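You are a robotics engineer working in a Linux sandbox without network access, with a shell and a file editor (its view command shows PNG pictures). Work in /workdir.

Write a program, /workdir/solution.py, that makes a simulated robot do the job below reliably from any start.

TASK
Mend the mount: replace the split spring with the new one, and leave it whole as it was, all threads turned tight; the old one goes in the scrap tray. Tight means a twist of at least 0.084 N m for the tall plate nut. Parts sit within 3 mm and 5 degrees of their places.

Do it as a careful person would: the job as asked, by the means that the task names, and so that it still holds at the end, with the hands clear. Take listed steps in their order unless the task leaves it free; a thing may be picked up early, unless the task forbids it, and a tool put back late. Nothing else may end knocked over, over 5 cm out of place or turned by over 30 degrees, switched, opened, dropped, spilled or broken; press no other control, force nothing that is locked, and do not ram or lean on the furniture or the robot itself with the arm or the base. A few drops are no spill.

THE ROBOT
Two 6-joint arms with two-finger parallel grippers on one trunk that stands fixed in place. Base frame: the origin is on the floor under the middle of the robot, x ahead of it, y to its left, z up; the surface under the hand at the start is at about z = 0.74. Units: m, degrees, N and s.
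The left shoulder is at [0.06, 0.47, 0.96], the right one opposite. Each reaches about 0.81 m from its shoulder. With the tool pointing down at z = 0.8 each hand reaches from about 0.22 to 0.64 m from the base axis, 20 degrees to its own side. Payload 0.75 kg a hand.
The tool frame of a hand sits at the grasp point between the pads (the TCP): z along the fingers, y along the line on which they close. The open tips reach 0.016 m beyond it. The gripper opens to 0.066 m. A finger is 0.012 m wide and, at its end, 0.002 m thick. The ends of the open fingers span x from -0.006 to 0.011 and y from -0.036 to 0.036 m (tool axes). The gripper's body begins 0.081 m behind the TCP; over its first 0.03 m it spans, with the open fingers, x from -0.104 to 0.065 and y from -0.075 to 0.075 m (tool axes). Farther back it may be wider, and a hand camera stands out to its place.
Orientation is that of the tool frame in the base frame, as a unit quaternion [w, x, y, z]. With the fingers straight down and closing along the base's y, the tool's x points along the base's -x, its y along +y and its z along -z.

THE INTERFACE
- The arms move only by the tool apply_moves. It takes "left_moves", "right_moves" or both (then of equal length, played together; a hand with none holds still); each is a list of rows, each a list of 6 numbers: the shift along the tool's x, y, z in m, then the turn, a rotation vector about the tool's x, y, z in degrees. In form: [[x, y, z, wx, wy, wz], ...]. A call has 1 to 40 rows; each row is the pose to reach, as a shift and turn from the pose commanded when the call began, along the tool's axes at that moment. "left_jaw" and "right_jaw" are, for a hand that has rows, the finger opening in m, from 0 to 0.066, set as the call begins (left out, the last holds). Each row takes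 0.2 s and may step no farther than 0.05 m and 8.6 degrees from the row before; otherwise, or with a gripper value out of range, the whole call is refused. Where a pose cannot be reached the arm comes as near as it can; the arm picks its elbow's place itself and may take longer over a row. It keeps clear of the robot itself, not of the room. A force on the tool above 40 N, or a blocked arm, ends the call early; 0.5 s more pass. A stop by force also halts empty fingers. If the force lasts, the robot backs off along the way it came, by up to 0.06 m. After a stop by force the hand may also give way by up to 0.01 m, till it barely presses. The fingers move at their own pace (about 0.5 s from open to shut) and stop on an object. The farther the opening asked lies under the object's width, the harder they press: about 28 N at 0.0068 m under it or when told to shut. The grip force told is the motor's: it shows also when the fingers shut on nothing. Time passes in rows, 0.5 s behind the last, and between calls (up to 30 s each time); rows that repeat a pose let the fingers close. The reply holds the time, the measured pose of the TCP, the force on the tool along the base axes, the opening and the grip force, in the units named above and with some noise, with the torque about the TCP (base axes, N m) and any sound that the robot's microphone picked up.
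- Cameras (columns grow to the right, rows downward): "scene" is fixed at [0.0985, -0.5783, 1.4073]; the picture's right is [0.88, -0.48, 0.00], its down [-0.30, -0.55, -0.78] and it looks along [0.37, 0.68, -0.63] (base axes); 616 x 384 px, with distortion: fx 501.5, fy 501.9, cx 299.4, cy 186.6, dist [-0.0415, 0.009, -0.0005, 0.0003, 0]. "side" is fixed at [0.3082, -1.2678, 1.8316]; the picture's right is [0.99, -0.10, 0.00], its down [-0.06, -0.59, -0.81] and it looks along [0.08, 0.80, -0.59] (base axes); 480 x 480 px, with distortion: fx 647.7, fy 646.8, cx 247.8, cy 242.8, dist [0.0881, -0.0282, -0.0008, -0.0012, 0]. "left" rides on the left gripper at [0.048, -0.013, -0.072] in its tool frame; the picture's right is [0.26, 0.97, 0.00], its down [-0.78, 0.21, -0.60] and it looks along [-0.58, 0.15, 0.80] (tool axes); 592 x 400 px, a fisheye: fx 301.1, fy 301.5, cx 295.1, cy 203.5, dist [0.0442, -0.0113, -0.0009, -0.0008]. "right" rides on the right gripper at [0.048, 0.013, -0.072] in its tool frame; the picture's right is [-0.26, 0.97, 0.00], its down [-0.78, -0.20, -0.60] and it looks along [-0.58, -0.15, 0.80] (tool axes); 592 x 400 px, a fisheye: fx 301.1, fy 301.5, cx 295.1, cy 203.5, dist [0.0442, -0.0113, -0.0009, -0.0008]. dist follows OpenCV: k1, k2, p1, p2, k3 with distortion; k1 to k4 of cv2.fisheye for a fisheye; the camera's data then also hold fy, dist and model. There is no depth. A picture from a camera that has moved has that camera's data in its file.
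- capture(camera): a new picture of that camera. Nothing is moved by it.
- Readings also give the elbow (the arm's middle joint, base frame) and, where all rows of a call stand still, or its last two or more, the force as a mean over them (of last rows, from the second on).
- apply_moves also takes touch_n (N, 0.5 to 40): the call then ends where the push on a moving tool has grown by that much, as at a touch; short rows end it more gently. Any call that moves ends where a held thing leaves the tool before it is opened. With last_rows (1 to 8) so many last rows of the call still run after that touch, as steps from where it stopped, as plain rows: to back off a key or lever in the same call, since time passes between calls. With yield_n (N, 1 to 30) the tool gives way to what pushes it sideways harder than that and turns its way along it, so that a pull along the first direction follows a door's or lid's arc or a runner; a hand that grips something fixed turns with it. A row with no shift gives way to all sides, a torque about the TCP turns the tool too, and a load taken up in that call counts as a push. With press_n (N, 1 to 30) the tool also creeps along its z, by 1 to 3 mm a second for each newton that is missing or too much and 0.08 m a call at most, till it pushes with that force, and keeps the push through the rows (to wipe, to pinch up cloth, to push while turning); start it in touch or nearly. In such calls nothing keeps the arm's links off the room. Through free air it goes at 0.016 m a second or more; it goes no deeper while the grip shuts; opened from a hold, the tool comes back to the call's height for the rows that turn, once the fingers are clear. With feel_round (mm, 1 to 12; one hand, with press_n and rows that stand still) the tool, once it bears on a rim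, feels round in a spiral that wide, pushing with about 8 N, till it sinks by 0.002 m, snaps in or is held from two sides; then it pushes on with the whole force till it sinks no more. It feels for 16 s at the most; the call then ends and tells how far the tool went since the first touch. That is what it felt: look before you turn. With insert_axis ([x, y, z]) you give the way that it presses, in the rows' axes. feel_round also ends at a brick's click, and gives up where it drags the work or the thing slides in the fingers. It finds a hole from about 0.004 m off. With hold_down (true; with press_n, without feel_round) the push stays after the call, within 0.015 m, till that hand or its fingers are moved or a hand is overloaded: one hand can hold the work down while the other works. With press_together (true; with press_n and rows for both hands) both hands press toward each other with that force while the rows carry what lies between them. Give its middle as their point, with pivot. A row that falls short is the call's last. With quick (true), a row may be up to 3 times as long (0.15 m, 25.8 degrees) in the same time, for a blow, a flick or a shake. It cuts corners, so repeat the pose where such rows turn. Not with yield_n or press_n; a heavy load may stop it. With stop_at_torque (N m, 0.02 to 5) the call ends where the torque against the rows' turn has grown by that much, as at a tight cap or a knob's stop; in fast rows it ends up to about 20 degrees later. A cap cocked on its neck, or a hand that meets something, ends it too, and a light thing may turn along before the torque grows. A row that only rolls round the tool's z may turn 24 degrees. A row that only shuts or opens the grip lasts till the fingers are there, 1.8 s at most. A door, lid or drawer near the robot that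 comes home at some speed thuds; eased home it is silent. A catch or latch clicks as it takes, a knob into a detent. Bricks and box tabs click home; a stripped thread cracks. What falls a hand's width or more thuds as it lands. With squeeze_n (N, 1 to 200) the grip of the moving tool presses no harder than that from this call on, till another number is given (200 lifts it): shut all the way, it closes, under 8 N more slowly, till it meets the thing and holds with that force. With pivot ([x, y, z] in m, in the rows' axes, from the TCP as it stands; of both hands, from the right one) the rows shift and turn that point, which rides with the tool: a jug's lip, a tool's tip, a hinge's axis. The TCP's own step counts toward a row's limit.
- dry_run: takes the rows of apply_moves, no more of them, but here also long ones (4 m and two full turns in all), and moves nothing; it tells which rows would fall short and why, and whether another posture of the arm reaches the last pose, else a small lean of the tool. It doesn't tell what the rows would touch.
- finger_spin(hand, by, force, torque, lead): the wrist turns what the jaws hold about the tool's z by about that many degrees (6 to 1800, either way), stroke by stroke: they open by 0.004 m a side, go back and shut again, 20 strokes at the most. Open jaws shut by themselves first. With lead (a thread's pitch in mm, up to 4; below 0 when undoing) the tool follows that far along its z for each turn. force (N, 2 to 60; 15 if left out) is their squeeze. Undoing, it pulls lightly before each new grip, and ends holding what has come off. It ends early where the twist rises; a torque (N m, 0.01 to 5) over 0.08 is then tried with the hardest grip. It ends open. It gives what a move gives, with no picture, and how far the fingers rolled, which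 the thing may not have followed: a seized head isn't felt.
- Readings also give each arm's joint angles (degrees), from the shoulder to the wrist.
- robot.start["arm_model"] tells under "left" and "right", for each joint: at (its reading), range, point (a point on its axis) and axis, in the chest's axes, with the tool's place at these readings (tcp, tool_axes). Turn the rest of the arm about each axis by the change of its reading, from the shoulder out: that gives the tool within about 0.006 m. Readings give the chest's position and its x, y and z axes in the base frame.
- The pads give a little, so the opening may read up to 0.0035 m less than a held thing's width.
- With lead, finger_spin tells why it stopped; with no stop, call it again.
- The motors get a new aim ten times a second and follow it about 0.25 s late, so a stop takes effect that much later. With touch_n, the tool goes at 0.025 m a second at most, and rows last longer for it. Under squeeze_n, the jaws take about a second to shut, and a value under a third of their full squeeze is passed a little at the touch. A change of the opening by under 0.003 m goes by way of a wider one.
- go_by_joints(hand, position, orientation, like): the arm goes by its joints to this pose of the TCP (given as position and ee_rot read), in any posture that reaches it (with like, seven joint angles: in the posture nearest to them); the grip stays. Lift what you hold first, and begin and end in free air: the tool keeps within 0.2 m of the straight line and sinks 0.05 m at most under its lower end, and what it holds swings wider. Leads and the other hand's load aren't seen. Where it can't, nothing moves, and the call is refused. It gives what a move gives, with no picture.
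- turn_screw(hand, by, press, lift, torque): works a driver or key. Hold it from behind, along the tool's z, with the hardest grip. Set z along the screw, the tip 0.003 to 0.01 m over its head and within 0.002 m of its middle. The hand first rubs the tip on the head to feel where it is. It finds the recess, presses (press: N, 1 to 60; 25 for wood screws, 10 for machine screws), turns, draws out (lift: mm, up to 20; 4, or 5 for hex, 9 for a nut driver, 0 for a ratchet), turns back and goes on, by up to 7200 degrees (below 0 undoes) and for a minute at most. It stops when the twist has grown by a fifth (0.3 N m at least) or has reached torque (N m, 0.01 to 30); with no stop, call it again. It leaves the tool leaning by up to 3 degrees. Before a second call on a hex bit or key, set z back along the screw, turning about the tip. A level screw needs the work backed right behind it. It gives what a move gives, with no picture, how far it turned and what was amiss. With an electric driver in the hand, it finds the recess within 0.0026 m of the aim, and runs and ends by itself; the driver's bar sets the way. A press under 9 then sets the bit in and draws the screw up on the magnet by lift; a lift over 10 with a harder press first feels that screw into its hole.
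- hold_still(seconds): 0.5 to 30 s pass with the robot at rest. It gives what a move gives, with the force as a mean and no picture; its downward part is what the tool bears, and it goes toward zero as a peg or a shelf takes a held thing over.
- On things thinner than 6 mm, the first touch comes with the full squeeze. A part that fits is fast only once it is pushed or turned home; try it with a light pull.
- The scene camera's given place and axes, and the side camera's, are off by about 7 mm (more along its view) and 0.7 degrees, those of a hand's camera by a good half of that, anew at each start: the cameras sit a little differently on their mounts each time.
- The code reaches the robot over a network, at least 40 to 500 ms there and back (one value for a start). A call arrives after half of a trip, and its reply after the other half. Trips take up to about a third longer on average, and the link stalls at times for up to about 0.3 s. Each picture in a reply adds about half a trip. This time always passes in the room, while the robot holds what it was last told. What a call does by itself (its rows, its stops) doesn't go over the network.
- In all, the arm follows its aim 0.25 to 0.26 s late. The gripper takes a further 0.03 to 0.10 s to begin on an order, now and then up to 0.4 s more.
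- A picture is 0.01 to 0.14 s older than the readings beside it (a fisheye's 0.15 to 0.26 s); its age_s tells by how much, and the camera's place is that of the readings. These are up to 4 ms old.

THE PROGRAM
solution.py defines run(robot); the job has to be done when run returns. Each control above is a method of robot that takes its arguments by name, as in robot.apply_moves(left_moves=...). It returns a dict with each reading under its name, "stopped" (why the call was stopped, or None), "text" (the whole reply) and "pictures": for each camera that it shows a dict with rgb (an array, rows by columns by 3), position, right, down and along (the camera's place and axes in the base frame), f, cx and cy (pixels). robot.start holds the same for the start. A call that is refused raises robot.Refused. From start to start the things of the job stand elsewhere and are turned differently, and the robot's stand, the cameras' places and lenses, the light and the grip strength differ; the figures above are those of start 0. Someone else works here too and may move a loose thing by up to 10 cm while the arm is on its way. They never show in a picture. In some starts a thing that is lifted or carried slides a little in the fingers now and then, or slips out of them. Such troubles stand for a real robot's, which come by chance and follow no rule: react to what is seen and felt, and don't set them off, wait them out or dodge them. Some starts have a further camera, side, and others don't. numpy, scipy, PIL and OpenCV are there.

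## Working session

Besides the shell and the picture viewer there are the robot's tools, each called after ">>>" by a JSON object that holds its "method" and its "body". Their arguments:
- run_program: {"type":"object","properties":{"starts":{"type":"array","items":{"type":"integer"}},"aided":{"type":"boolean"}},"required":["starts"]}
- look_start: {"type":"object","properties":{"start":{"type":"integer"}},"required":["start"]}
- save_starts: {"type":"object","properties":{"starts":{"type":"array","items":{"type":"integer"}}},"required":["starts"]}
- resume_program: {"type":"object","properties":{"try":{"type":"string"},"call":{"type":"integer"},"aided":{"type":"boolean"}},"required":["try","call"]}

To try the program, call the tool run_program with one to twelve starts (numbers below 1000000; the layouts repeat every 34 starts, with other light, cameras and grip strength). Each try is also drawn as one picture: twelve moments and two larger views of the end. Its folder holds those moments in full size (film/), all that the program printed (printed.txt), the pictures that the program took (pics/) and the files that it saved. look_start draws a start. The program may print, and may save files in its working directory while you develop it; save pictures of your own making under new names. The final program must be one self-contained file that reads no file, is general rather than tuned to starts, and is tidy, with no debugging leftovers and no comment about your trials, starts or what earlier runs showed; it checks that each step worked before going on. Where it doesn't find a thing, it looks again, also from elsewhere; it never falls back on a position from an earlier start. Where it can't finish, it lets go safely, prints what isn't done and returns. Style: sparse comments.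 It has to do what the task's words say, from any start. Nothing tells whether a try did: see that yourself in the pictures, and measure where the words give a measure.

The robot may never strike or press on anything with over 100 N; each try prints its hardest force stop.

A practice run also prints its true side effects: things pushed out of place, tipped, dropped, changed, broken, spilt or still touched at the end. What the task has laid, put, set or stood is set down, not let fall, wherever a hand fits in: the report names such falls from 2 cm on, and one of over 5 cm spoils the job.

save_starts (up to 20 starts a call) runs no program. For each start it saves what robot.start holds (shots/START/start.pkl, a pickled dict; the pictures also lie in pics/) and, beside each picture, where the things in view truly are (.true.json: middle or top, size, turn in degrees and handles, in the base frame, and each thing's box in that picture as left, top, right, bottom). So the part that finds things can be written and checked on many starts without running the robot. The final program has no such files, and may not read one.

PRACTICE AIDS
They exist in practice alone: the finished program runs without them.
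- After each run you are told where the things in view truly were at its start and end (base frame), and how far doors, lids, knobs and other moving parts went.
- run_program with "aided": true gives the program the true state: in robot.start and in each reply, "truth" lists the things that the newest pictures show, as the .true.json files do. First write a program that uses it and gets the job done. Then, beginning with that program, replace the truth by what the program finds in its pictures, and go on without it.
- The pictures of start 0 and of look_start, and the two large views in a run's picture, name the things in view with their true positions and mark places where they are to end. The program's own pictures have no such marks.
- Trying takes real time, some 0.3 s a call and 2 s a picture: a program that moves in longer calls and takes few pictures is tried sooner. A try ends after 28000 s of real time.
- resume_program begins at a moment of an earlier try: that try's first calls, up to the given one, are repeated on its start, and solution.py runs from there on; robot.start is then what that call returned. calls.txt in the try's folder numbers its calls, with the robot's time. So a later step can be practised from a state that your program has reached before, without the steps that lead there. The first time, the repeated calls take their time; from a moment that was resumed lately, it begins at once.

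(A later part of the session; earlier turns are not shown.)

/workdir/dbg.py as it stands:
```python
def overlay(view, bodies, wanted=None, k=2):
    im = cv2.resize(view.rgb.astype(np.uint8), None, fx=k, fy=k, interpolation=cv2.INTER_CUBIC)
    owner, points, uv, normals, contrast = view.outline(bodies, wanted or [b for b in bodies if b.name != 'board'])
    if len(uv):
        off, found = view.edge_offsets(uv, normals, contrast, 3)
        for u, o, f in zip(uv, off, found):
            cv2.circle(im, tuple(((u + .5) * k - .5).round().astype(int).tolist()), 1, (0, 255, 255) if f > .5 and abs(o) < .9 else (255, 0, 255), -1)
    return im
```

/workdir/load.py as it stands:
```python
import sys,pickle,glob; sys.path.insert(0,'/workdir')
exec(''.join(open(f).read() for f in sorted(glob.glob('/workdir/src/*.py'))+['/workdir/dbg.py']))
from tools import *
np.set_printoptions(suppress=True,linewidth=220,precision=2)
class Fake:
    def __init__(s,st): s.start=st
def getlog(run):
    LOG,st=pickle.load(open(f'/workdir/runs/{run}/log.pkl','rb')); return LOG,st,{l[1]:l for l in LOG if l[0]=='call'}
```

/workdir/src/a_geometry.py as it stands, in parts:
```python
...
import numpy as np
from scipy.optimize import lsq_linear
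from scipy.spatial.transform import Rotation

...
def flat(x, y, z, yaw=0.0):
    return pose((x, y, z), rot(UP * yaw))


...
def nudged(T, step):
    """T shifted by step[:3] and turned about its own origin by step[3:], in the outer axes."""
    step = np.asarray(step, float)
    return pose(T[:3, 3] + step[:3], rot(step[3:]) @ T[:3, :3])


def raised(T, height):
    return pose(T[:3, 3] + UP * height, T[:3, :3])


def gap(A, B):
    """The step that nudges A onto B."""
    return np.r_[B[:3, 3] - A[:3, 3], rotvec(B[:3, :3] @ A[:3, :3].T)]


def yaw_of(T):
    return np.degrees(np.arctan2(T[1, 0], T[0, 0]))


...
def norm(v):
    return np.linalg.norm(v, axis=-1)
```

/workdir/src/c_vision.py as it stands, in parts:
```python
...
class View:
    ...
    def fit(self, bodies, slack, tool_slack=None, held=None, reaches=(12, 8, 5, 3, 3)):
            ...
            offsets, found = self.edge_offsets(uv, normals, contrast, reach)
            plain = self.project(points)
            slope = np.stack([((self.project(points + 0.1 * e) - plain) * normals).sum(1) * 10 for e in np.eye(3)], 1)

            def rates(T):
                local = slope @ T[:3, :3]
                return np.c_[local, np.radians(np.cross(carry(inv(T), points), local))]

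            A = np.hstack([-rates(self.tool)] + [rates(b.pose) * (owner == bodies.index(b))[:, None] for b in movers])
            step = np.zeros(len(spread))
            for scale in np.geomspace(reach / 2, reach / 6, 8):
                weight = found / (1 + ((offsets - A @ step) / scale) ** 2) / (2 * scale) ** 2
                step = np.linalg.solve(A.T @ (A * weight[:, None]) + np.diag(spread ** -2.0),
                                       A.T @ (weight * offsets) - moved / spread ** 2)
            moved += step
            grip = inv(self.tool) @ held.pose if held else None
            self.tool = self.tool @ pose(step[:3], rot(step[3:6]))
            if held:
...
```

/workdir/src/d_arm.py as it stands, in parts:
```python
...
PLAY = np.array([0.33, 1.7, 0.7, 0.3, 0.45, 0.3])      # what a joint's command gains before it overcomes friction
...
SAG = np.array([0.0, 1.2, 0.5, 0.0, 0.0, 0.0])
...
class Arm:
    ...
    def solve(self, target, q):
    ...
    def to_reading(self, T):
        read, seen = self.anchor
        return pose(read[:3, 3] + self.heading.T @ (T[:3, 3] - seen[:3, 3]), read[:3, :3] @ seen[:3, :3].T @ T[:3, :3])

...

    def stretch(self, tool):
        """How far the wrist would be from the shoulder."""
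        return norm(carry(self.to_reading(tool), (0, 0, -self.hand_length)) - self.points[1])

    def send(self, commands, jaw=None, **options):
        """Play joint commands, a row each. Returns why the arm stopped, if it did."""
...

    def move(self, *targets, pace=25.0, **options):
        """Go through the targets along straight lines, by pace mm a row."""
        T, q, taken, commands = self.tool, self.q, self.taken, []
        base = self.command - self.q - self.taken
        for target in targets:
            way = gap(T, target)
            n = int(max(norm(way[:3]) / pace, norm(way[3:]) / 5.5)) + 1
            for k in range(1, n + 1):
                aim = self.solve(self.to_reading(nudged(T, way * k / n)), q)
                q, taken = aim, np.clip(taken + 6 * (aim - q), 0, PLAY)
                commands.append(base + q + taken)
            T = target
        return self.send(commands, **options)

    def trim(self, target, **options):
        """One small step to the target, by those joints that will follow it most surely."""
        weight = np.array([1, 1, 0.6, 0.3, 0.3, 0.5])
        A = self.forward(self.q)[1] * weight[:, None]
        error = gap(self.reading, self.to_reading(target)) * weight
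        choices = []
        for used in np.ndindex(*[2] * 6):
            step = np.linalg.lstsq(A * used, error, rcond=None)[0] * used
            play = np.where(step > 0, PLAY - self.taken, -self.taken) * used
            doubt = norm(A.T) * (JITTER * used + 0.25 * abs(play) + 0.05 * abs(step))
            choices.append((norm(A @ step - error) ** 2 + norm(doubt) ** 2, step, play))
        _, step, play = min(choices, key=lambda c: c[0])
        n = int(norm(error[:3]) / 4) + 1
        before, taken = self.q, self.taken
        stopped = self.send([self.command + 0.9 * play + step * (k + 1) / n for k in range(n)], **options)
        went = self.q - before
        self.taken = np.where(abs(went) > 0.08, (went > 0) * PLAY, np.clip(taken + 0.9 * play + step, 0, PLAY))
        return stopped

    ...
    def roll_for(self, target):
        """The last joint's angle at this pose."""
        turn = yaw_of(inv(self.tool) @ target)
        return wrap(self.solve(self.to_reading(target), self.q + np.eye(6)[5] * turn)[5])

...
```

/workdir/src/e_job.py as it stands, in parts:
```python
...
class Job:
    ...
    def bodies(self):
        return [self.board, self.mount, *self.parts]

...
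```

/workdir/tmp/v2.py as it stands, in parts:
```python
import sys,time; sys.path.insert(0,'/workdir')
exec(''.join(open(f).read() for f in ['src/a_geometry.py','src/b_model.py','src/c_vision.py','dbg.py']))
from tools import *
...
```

View /workdir/tmp/a.png

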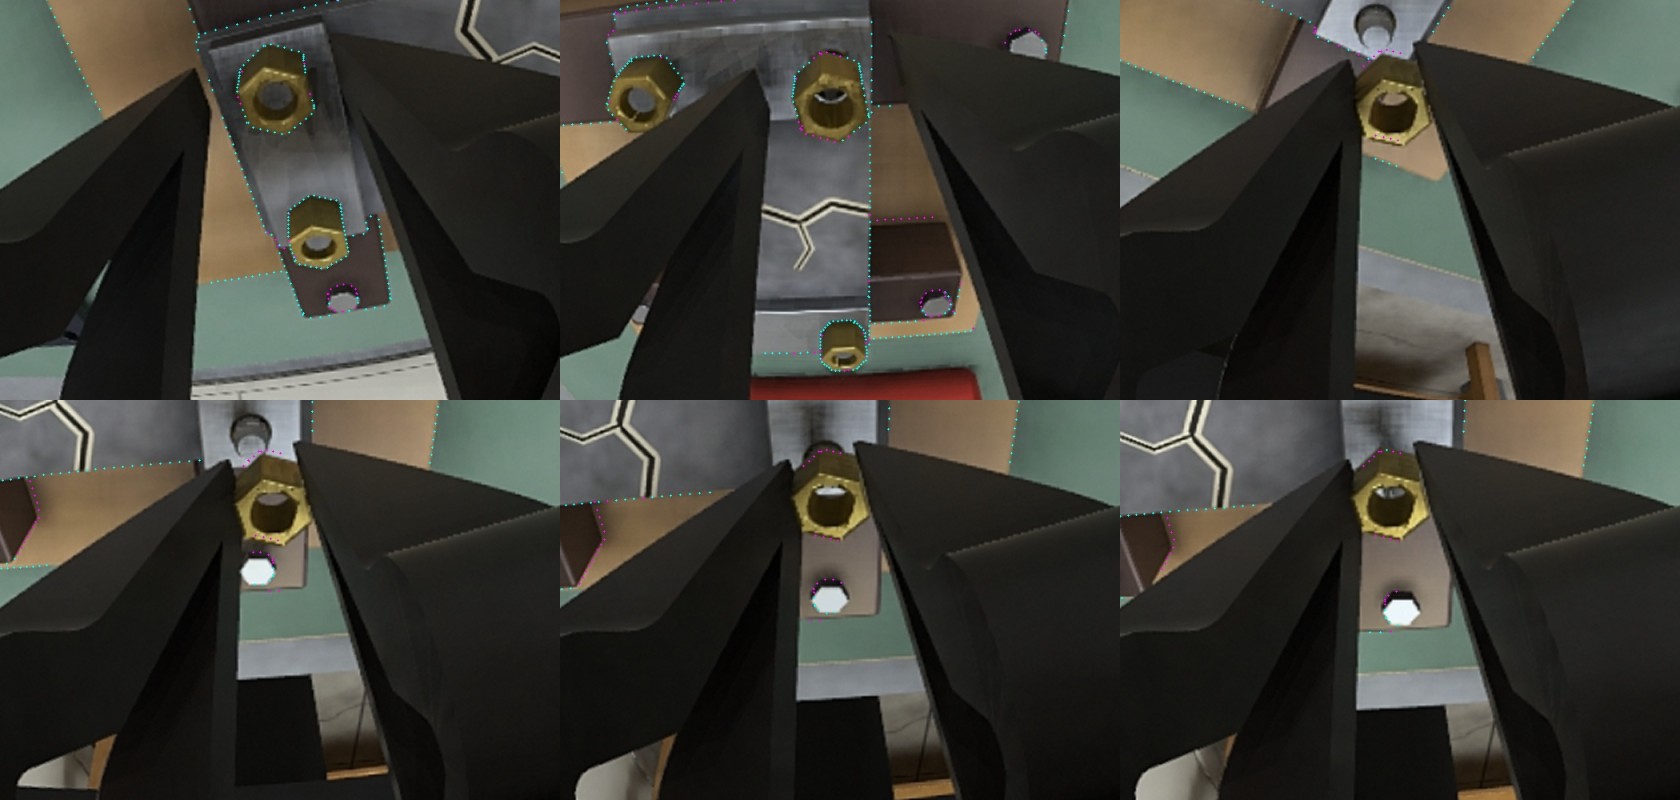

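View /workdir/tmp/b.png

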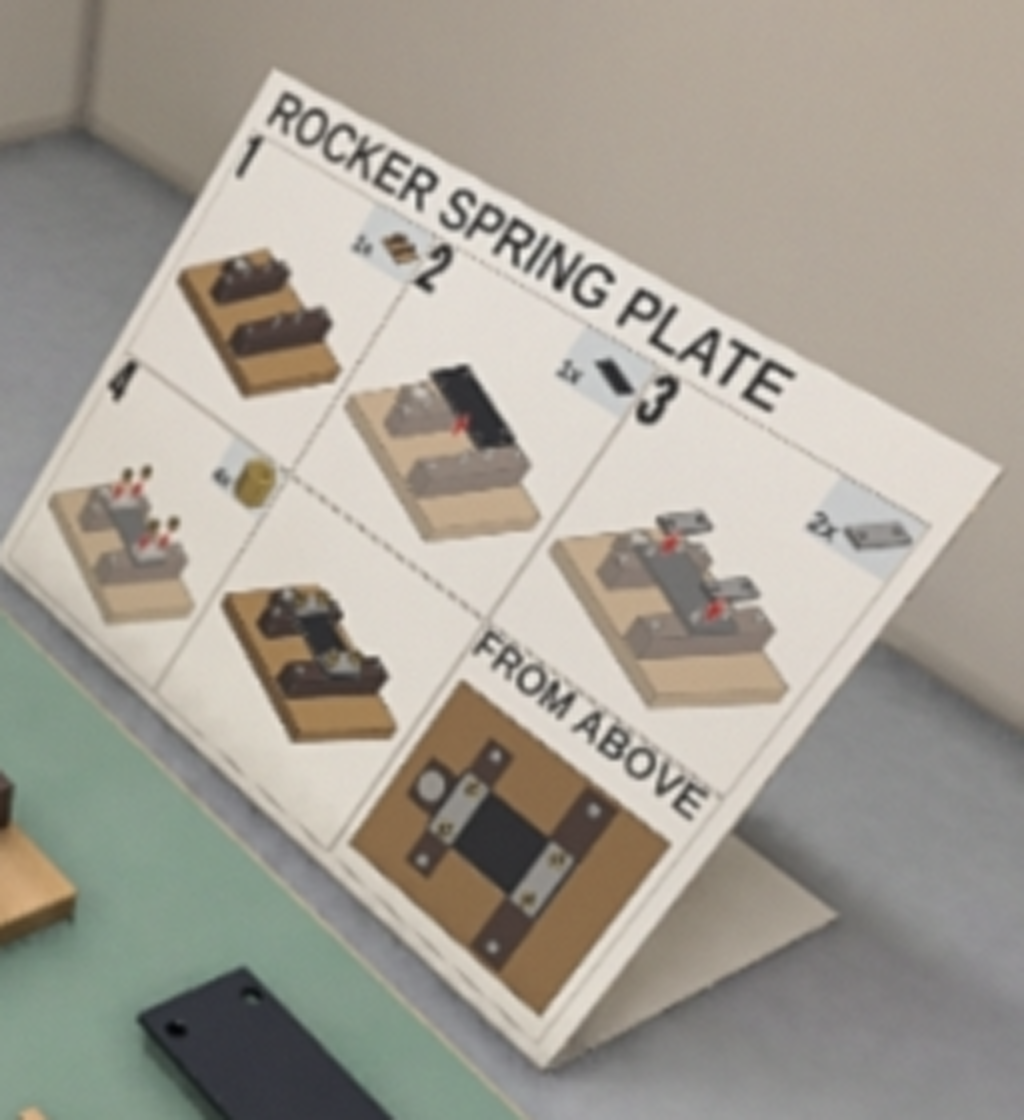

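```bash
cd /workdir && cat > t1.py <<'E'
exec(open('load.py').read())
for run in ['010_start0','010_start14']:
    LOG,st,calls=getlog(run)
    print(run)
    for l in LOG:
        if l[0]=='send' and l[2]=='right' and 8<l[1]<58:
            _,n,side,c0,q0,t0,cs,q1,t1,r,k,h=l
            dc=cs[-1]-c0
            print(n,'dc',dc[:5],'%4.0f'%dc[5],'dq',(q1-q0)[:5],'c-q',(cs[-1]-q1)[:5],k.get('jaw',''))
E
python t1.py
```

```text
010_start0
9 dc [ 0.    0.87  0.   -0.14 -0.13]    0 dq [ 0.03  1.04  0.11 -0.38 -0.26] c-q [ 0.21 -0.34 -0.51  0.07  0.05] 
11 dc [ 0.09  0.11  0.    0.   -0.15]    0 dq [ 0.1   0.28  0.09 -0.02  0.03] c-q [ 0.19 -0.51 -0.6   0.09 -0.13] 
12 dc [ 0.    0.    0.    0.   -0.44]    0 dq [ 0.01  0.14 -0.22  0.11  0.15] c-q [ 0.17 -0.65 -0.38 -0.02 -0.72] 
13 dc [ 0.    0.   -0.47  0.    0.23]    0 dq [-0.01  0.07 -0.16 -0.1  -0.62] c-q [ 0.18 -0.71 -0.69  0.08  0.14] 
14 dc [ 0.    0.   -0.45  0.    1.38]    0 dq [ 0.02 -0.01  0.04  0.06  0.87] c-q [ 0.16 -0.7  -1.17  0.02  0.65] 
15 dc [ 0.    0.   -0.42 -0.17  0.  ]    0 dq [ 0.   -0.02 -0.94 -0.01  0.77] c-q [ 0.16 -0.68 -0.65 -0.14 -0.12] 
16 dc [ 0.    0.39 -0.26 -0.16  0.  ]    0 dq [ 0.01  0.01  0.59 -0.15 -0.84] c-q [ 0.15 -0.3  -1.5  -0.15  0.72] 
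17 dc [0. 0. 0. 0. 0.] -221 dq [ 0.03  0.35 -0.79 -0.29  0.4 ] c-q [ 0.12 -0.65 -0.71  0.14  0.31] 0
18 dc [0. 0. 0. 0. 0.]  300 dq [ 0.02  0.03 -0.31  0.21  0.42] c-q [ 0.1  -0.68 -0.4  -0.07 -0.11] 26
19 dc [0. 0. 0. 0. 0.] -300 dq [-0.07 -0.05  0.18 -0.09 -0.24] c-q [ 0.17 -0.62 -0.57  0.02  0.14] 8
20 dc [0. 0. 0. 0. 0.]  300 dq [0.03 0.05 0.13 0.04 0.05] c-q [ 0.13 -0.68 -0.71 -0.02  0.08] 26
21 dc [0. 0. 0. 0. 0.]    0 dq [-0.01 -0.    0.01  0.04  0.01] c-q [ 0.14 -0.67 -0.71 -0.06  0.08] 
22 dc [0. 0. 0. 0. 0.]    0 dq [ 0.02  0.02 -0.03 -0.05  0.05] c-q [ 0.12 -0.69 -0.68 -0.01  0.03] 
23 dc [0. 0. 0. 0. 0.]    0 dq [ 0.01  0.   -0.01 -0.01 -0.01] c-q [ 0.11 -0.69 -0.67 -0.    0.04] 
24 dc [0. 0. 0. 0. 0.] -300 dq [-0.    0.15 -0.35 -0.04  0.32] c-q [ 0.12 -0.84 -0.32  0.03 -0.28] 8
25 dc [0. 0. 0. 0. 0.]  300 dq [ 0.03  0.14  0.25  0.11 -0.52] c-q [ 0.09 -0.99 -0.56 -0.08  0.24] 26
27 dc [ 0.    0.   -1.6  -0.19  1.65]    0 dq [-0.02 -0.09 -0.91 -0.05  1.37] c-q [ 0.11 -0.9  -1.25 -0.21  0.51] 
28 dc [0. 0. 0. 0. 0.] -300 dq [ 0.1   0.05 -0.63 -0.38  0.66] c-q [ 0.01 -0.94 -0.62  0.17 -0.15] 8
29 dc [0. 0. 0. 0. 0.]  300 dq [-0.01  0.02  0.26  0.11 -0.39] c-q [ 0.02 -0.96 -0.88  0.06  0.25] 26
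30 dc [0. 0. 0. 0. 0.] -300 dq [-0.05  0.19 -0.52 -0.02  0.38] c-q [ 0.07 -1.15 -0.36  0.08 -0.13] 8
31 dc [0. 0. 0. 0. 0.]  300 dq [ 0.03  0.03  0.59  0.06 -0.53] c-q [ 0.04 -1.18 -0.95  0.01  0.4 ] 26
33 dc [ 0.   -0.16  0.    0.    0.  ]    0 dq [ 0.01 -0.03 -0.04 -0.05  0.32] c-q [ 0.03 -1.31 -0.91  0.06  0.07] 
34 dc [0. 0. 0. 0. 0.] -300 dq [ 0.02 -0.18  0.17 -0.03 -0.17] c-q [ 0.01 -1.12 -1.08  0.08  0.25] 8
35 dc [0. 0. 0. 0. 0.]  300 dq [-0.01 -0.07 -0.33  0.02  0.16] c-q [ 0.03 -1.05 -0.75  0.06  0.09] 26
36 dc [0.   0.   0.   0.   0.11]    0 dq [ 0.    0.02 -0.08  0.    0.02] c-q [ 0.02 -1.07 -0.67  0.06  0.17] 
37 dc [0.   0.   0.   0.   0.17]    0 dq [-0.01  0.   -0.01  0.1  -0.01] c-q [ 0.04 -1.08 -0.66 -0.04  0.35] 
38 dc [0.  0.  0.  0.  0.2]   -1 dq [ 0.03 -0.04 -0.46 -0.14  0.73] c-q [ 0.01 -1.04 -0.2   0.1  -0.19] 
39 dc [0. 0. 0. 0. 0.] -300 dq [-0.07 -0.02  0.01  0.15  0.04] c-q [ 0.08 -1.02 -0.21 -0.05 -0.23] 8
40 dc [0. 0. 0. 0. 0.]  120 dq [ 0.02  0.02  0.33 -0.2  -0.18] c-q [ 0.06 -1.04 -0.54  0.15 -0.05] 26
42 dc [0. 0. 0. 0. 0.]    0 dq [-0.    0.   -0.    0.06 -0.  ] c-q [ 0.06 -1.04 -0.53  0.09 -0.05] 
43 dc [0. 0. 0. 0. 0.]    0 dq [ 0.01 -0.   -0.01  0.   -0.  ] c-q [ 0.06 -1.03 -0.52  0.09 -0.04] 
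44 dc [0. 0. 0. 0. 0.]    0 dq [ 0.01  0.02 -0.05  0.    0.04] c-q [ 0.05 -1.06 -0.48  0.09 -0.08] 
45 dc [0. 0. 0. 0. 0.] -120 dq [-0.01  0.07 -0.22  0.01 -0.09] c-q [ 0.06 -1.12 -0.26  0.08  0.01] 8
46 dc [ 0.01 -0.24 -0.89 -0.01  1.2 ]   -0 dq [ 0.01 -0.06  0.1  -0.   -0.02] c-q [ 0.06 -1.29 -1.25  0.08  1.23] 
47 dc [-0.01  0.24  0.89  0.01 -1.2 ]    0 dq [-0.    0.    0.02 -0.   -0.07] c-q [ 0.05 -1.06 -0.38  0.08  0.1 ] 
48 dc [0. 0. 0. 0. 0.]  120 dq [ 0.01 -0.08  0.6   0.1  -0.16] c-q [ 0.05 -0.97 -0.98 -0.02  0.25] 26
49 dc [0. 0. 0. 0. 0.] -120 dq [ 0.04 -0.   -0.33 -0.16  0.06] c-q [ 0.01 -0.97 -0.64  0.15  0.19] 8
50 dc [ 0.01 -0.47 -0.43  0.    0.83]    0 dq [ 0.   -0.04 -0.14  0.    0.79] c-q [ 0.01 -1.41 -0.93  0.14  0.22] 
51 dc [-0.01  0.47  0.43 -0.   -0.83]   -0 dq [ 0.01  0.03  0.18  0.01 -0.83] c-q [-0.01 -0.97 -0.69  0.13  0.22] 
52 dc [0. 0. 0. 0. 0.]   60 dq [ 0.01 -0.03  0.    0.15  0.27] c-q [-0.02 -0.94 -0.69 -0.02 -0.05] 26
53 dc [ 0.    0.    0.   -0.43  0.  ]    0 dq [-0.    0.   -0.11 -0.16  0.03] c-q [-0.01 -0.94 -0.58 -0.29 -0.08] 
54 dc [ 0.    0.    0.   -0.27  0.  ]   -1 dq [ 0.   -0.01 -0.03 -0.24 -0.02] c-q [-0.01 -0.93 -0.55 -0.33 -0.06] 
55 dc [0. 0. 0. 0. 0.]    1 dq [-0.03  0.03  0.03 -0.19 -0.2 ] c-q [ 0.01 -0.96 -0.59 -0.14  0.14] 
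56 dc [0. 0. 0. 0. 0.]  -60 dq [ 0.21 -0.01 -0.02 -0.11 -0.22] c-q [-0.2  -0.96 -0.56 -0.02  0.36] 8
57 dc [ 0.01 -0.38 -0.6  -0.    1.4 ]   -0 dq [-0.   -0.01  0.03  0.04  0.05] c-q [-0.19 -1.34 -1.2  -0.06  1.71] 
010_start14
9 dc [ 0.    0.    1.45  0.   -1.94]   -0 dq [-0.04 -0.06  1.   -0.   -1.26] c-q [-0.2  -1.89  0.25  0.07 -0.74] 
10 dc [ 0.    0.    1.16  0.   -1.71]    1 dq [-0.01 -0.07  1.37 -0.   -2.15] c-q [-0.18 -1.82  0.04  0.07 -0.3 ] 
12 dc [0. 0. 0. 0. 0.] -220 dq [-0.05 -0.17  0.23  0.22  0.01] c-q [-0.13 -1.65 -0.2  -0.15 -0.31] 0
13 dc [0. 0. 0. 0. 0.]  300 dq [-0.07 -0.05  0.19 -0.12 -0.23] c-q [-0.06 -1.61 -0.38 -0.03 -0.08] 26
14 dc [ 0.   -0.44  0.    0.43 -0.15]    0 dq [ 0.01 -0.06  0.05  0.22 -0.12] c-q [-0.07 -1.99 -0.44  0.18 -0.12] 
15 dc [ 0.   -0.16  0.    0.19  0.  ]   -1 dq [ 0.01  0.01 -0.07  0.33  0.03] c-q [-0.08 -2.16 -0.37  0.04 -0.15] 
16 dc [0. 0. 0. 0. 0.] -300 dq [-0.09 -0.1  -0.03 -0.03  0.06] c-q [ 0.01 -2.05 -0.34  0.07 -0.2 ] 8
17 dc [0. 0. 0. 0. 0.]  300 dq [ 0.   -0.12  0.04  0.13 -0.08] c-q [ 0.01 -1.93 -0.38 -0.05 -0.12] 26
18 dc [0. 0. 0. 0. 0.] -300 dq [-0.04 -0.16  0.12 -0.05 -0.09] c-q [ 0.05 -1.77 -0.5  -0.   -0.04] 8
19 dc [0. 0. 0. 0. 0.]  300 dq [ 0.   -0.08 -0.19  0.11  0.21] c-q [ 0.05 -1.69 -0.31 -0.11 -0.25] 26
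21 dc [ 0.    0.    0.42  0.   -0.48]    0 dq [ 0.01 -0.02 -0.02 -0.02 -0.1 ] c-q [ 0.04 -1.67  0.13 -0.1  -0.64] 
22 dc [ 0.    0.    0.48  0.   -0.43]    0 dq [-0.01 -0.02  0.37 -0.   -0.5 ] c-q [ 0.05 -1.65  0.24 -0.09 -0.56] 
23 dc [0. 0. 0. 0. 0.] -300 dq [-0.02 -0.24  0.42 -0.1  -0.35] c-q [ 0.07 -1.41 -0.18  0.01 -0.21] 8
24 dc [0. 0. 0. 0. 0.]  300 dq [ 0.03 -0.06  0.28  0.09 -0.3 ] c-q [ 0.04 -1.35 -0.46 -0.08  0.08] 26
25 dc [0. 0. 0. 0. 0.]    0 dq [-0.01  0.    0.02  0.02 -0.07] c-q [ 0.05 -1.36 -0.48 -0.1   0.15] 
26 dc [0. 0. 0. 0. 0.]   -1 dq [ 0.01 -0.03  0.05 -0.01 -0.03] c-q [ 0.03 -1.33 -0.53 -0.08  0.18] 
27 dc [ 0.   -0.05  0.    0.    0.  ]    0 dq [-0.01 -0.02  0.04  0.01 -0.04] c-q [ 0.05 -1.36 -0.57 -0.1   0.23] 
28 dc [0. 0. 0. 0. 0.] -300 dq [-0.01 -0.08  0.   -0.09  0.07] c-q [ 0.06 -1.29 -0.57 -0.01  0.16] 8
29 dc [0. 0. 0. 0. 0.]  300 dq [ 0.   -0.01 -0.18  0.09  0.34] c-q [ 0.05 -1.27 -0.39 -0.09 -0.18] 26
31 dc [0. 0. 0. 0. 0.] -300 dq [ 0.05 -0.05 -0.02 -0.21  0.07] c-q [-0.   -1.23 -0.37  0.12 -0.25] 8
32 dc [0. 0. 0. 0. 0.]  300 dq [-0.02 -0.01 -0.04  0.2  -0.12] c-q [ 0.02 -1.22 -0.34 -0.08 -0.13] 26
33 dc [0. 0. 0. 0. 0.]    0 dq [ 0.01 -0.01  0.03 -0.06 -0.06] c-q [ 0.01 -1.21 -0.36 -0.02 -0.08] 
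34 dc [0. 0. 0. 0. 0.]    0 dq [-0.01  0.   -0.01 -0.   -0.  ] c-q [ 0.02 -1.21 -0.36 -0.02 -0.07] 
35 dc [0. 0. 0. 0. 0.]    0 dq [ 0.01 -0.   -0.01  0.   -0.  ] c-q [ 0.01 -1.21 -0.34 -0.02 -0.07] 
36 dc [0. 0. 0. 0. 0.] -300 dq [-0.09 -0.1   0.14  0.06 -0.12] c-q [ 0.1  -1.11 -0.49 -0.08  0.05] 8
37 dc [0. 0. 0. 0. 0.]  120 dq [ 0.01 -0.01  0.07 -0.02 -0.19] c-q [ 0.09 -1.09 -0.56 -0.06  0.24] 26
39 dc [0.   0.   0.   0.   0.78]    0 dq [ 0.01 -0.02 -0.01 -0.09  0.71] c-q [ 0.08 -1.07 -0.55  0.03  0.31] 
40 dc [0. 0. 0. 0. 0.] -120 dq [ 0.    0.14 -0.39  0.11  0.1 ] c-q [ 0.08 -1.21 -0.16 -0.08  0.21] 8
41 dc [-0.01 -0.51 -1.15  0.13  0.98]   -0 dq [-0.01  0.07 -0.2   0.01  0.81] c-q [ 0.08 -1.79 -1.11  0.03  0.39] 
42 dc [ 0.01  0.51  1.15 -0.13 -0.98]    0 dq [-0.   -0.01  0.04 -0.02 -0.08] c-q [ 0.08 -1.28  0.   -0.07 -0.51] 
43 dc [0. 0. 0. 0. 0.]  120 dq [-0.02 -0.    0.64 -0.06 -0.78] c-q [ 0.1  -1.27 -0.64 -0.01  0.27] 26
44 dc [ 0.   -0.31  0.    0.   -0.79]    0 dq [ 0.03 -0.05  0.13 -0.01 -0.58] c-q [ 0.07 -1.53 -0.76 -0.01  0.06] 
45 dc [ 0.   -0.32  0.    0.    0.  ]   -1 dq [-0.    0.   -0.02 -0.22 -0.01] c-q [ 0.08 -1.85 -0.74  0.21  0.06] 
46 dc [ 0.   -0.3   0.    0.47  0.  ]   -0 dq [ 0.02 -0.02 -0.06  0.41  0.16] c-q [ 0.06 -2.13 -0.69  0.27 -0.09] 
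47 dc [0. 0. 0. 0. 0.] -120 dq [-0.06 -0.29  0.46  0.17  0.37] c-q [ 0.12 -1.83 -1.15  0.09 -0.46] 8
48 dc [ 0.11 -0.54 -1.09 -0.29  0.93]    0 dq [ 0.02  0.01 -1.5  -0.    0.47] c-q [ 0.21 -2.39 -0.74 -0.19  0.01] 
49 dc [ 0.09 -1.11 -0.91 -0.01  1.96]   -0 dq [ 0.07 -1.09 -0.96  0.03  1.95] c-q [ 0.22 -2.41 -0.68 -0.23  0.01] 
51 dc [0. 0. 0. 0. 0.]   30 dq [ 0.07 -0.11 -0.21 -0.2   0.08] c-q [ 0.15 -2.3  -0.48 -0.03 -0.07] 
53 dc [ 0.    0.    3.03 -0.42 -2.31]    0 dq [ 0.01 -0.26  2.98 -0.28 -2.75] c-q [ 0.14 -2.04 -0.42 -0.17  0.38] 
54 dc [ 0.    0.    0.95 -0.16 -1.3 ]    0 dq [-0.01 -0.09  0.39 -0.24 -0.63] c-q [ 0.15 -1.95  0.13 -0.08 -0.29] 
55 dc [ 0.    0.    0.74  0.   -0.9 ]   -1 dq [ 0.   -0.06  0.9   0.01 -0.9 ] c-q [ 0.15 -1.89 -0.03 -0.09 -0.3 ] 
56 dc [ 0.    0.    0.    0.   -0.21]    0 dq [ 0.01 -0.01  0.01 -0.01  0.01] c-q [ 0.13 -1.88 -0.04 -0.08 -0.52] 
57 dc [ 0.    0.    0.    0.   -0.23]    1 dq [-0.02  0.01  0.21 -0.18 -0.91] c-q [ 0.15 -1.89 -0.25  0.1   0.16] 
```

```bash
cd /workdir && python - <<'E'
import re
p='src/a_geometry.py'; s=open(p).read()
s=s.replace("from scipy.optimize import lsq_linear\n","")
s=s.replace('''def gap(A, B):''','''def at_height(T, z):
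    return raised(T, z - T[2, 3])


def levelled(T, z):
    return flat(T[0, 3], T[1, 3], z, yaw_of(T))


def gap(A, B):''')
open(p,'w').write(s)

p='src/c_vision.py'; s=open(p).read()
s=s.replace('''            A = np.hstack([-rates(self.tool)] + [rates(b.pose) * (owner == bodies.index(b))[:, None] for b in movers])
''','''            at_rest = np.array([b is not held for b in bodies])[owner]
            A = np.hstack([-rates(self.tool) * at_rest[:, None]]
                          + [rates(b.pose) * (owner == bodies.index(b))[:, None] for b in movers])
''')
open(p,'w').write(s)

p='src/d_arm.py'; s=open(p).read()
old=s[s.index('    def move(self'):s.index('    def trim(self')]
new='''    def relax(self):
        """Take the strain out of the joints."""
        self.send([self.q - SAG] * 2)
        self.taken = PLAY / 2

    def move(self, *targets, pace=25.0, **options):
        """Go through the targets along straight lines, by pace mm a row."""
        T, q, taken, commands = self.tool, self.q, self.taken, []
        base = self.command - self.q - self.taken
        for target in targets:
            turn = self.roll_for(target) - q[5]
            if abs(turn) < 90:
                turn = 0.0
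            way = gap(T, target @ flat(0, 0, 0, -turn))
            n = int(max(norm(way[:3]) / pace, (norm(way[3:]) + abs(turn)) / 6)) + 1
            for k in range(1, n + 1):
                aim = self.solve(self.to_reading(nudged(T, way * k / n) @ flat(0, 0, 0, turn * k / n)), q)
                q, taken = aim, np.clip(taken + 6 * (aim - q), 0, PLAY)
                commands.append(base + q + taken)
            T = target
        return self.send(commands, **options)

'''
s=s.replace(old,new)
s=s.replace('''    def stretch(self, tool):''','''    def shift_world(self, T):
        self.anchor, self.heading, self.pairs = (self.anchor[0], T @ self.anchor[1]), T[:3, :3] @ self.heading, []

    def stretch(self, tool):''')
open(p,'w').write(s)
E
python - <<'E'
import pickle,numpy as np
st=pickle.load(open('/workdir/shots/0/start.pkl','rb'))
for s in ('left','right'):
    print(s, st['arm_model'][s]['range'], st['arm_model'][s]['at'])
print([k for k in st])
E
cat runs/010_start1/printed.txt | grep -v look | grep '#[0-9]* apply' | cut -c1-300 | head; grep -h -o 'stopped=[^|]*' runs/*/printed.txt | sed 's/[0-9.]\+/N/g' | sort | uniq -c | sort -rn | head -20
```

```text
left [[-175.0, 175.0], [-104.0, 70.0], [0.0, 0.0], [2.0, 178.0], [-175.0, 175.0], [-105.0, 126.0], [-175.0, 175.0]] [50.03, 5.88, 0.0, 78.99, 0.15, 95.98, 49.86]
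right [[-175.0, 175.0], [-104.0, 70.0], [0.0, 0.0], [2.0, 178.0], [-175.0, 175.0], [-105.0, 126.0], [-175.0, 175.0]] [60.22, 13.54, 0.0, 67.72, 0.06, 99.6, 59.95]
['stopped', 'text', 'time_s', 'left_position', 'left_ee_rot', 'left_force', 'left_ft_torque', 'left_gripper_width', 'left_gripper_force', 'left_joint angles', 'left_elbow', 'right_position', 'right_ee_rot', 'right_force', 'right_ft_torque', 'right_gripper_width', 'right_gripper_force', 'right_joint angles', 'right_elbow', 'chest position', 'chest axes', 'pictures', 'arm_model']
   #62 apply_moves t=115.3 stopped=stopped in row 4 (right hand): the held thing left the tool; the commanded pose is now the measured one | stopped in row 4 (right hand): the held thing left the tool; the commanded pose is now the measured one
   #83 apply_moves t=135.0 stopped=stopped in row 1 (right hand): the force on the tool passed its limit at 40 N (the readings are from after the stop); the commanded pose is now the measured one | stops so far: 1, the hardest at 40 N / stopped in row 1 (right hand): the force on the tool passed its
   #85 apply_moves t=137.2 stopped=None | stops so far: 1, the hardest at 40 N
   #86 apply_moves t=138.9 stopped=None | stops so far: 1, the hardest at 40 N
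   #87 apply_moves t=140.3 stopped=None | stops so far: 1, the hardest at 40 N
   #88 apply_moves t=141.9 stopped=None | stops so far: 1, the hardest at 40 N
   #89 apply_moves t=143.3 stopped=None | stops so far: 1, the hardest at 40 N
   #91 apply_moves t=145.1 stopped=None | stops so far: 1, the hardest at 40 N
     58 stopped=None 
      3 stopped=the arm has no room for the strokes 
      3 stopped=stopped in row N (right hand): the force on the tool changed by as much as was asked; the commanded pose now lies on the row's line, as far along as the tool got 
      2 stopped=stopped in row N (right hand): the force on the tool passed its limit at N N (the readings are from after the stop); the commanded pose is now the measured one 
      1 stopped=stopped in row N (right hand): the held thing left the tool; the commanded pose is now the measured one 
```

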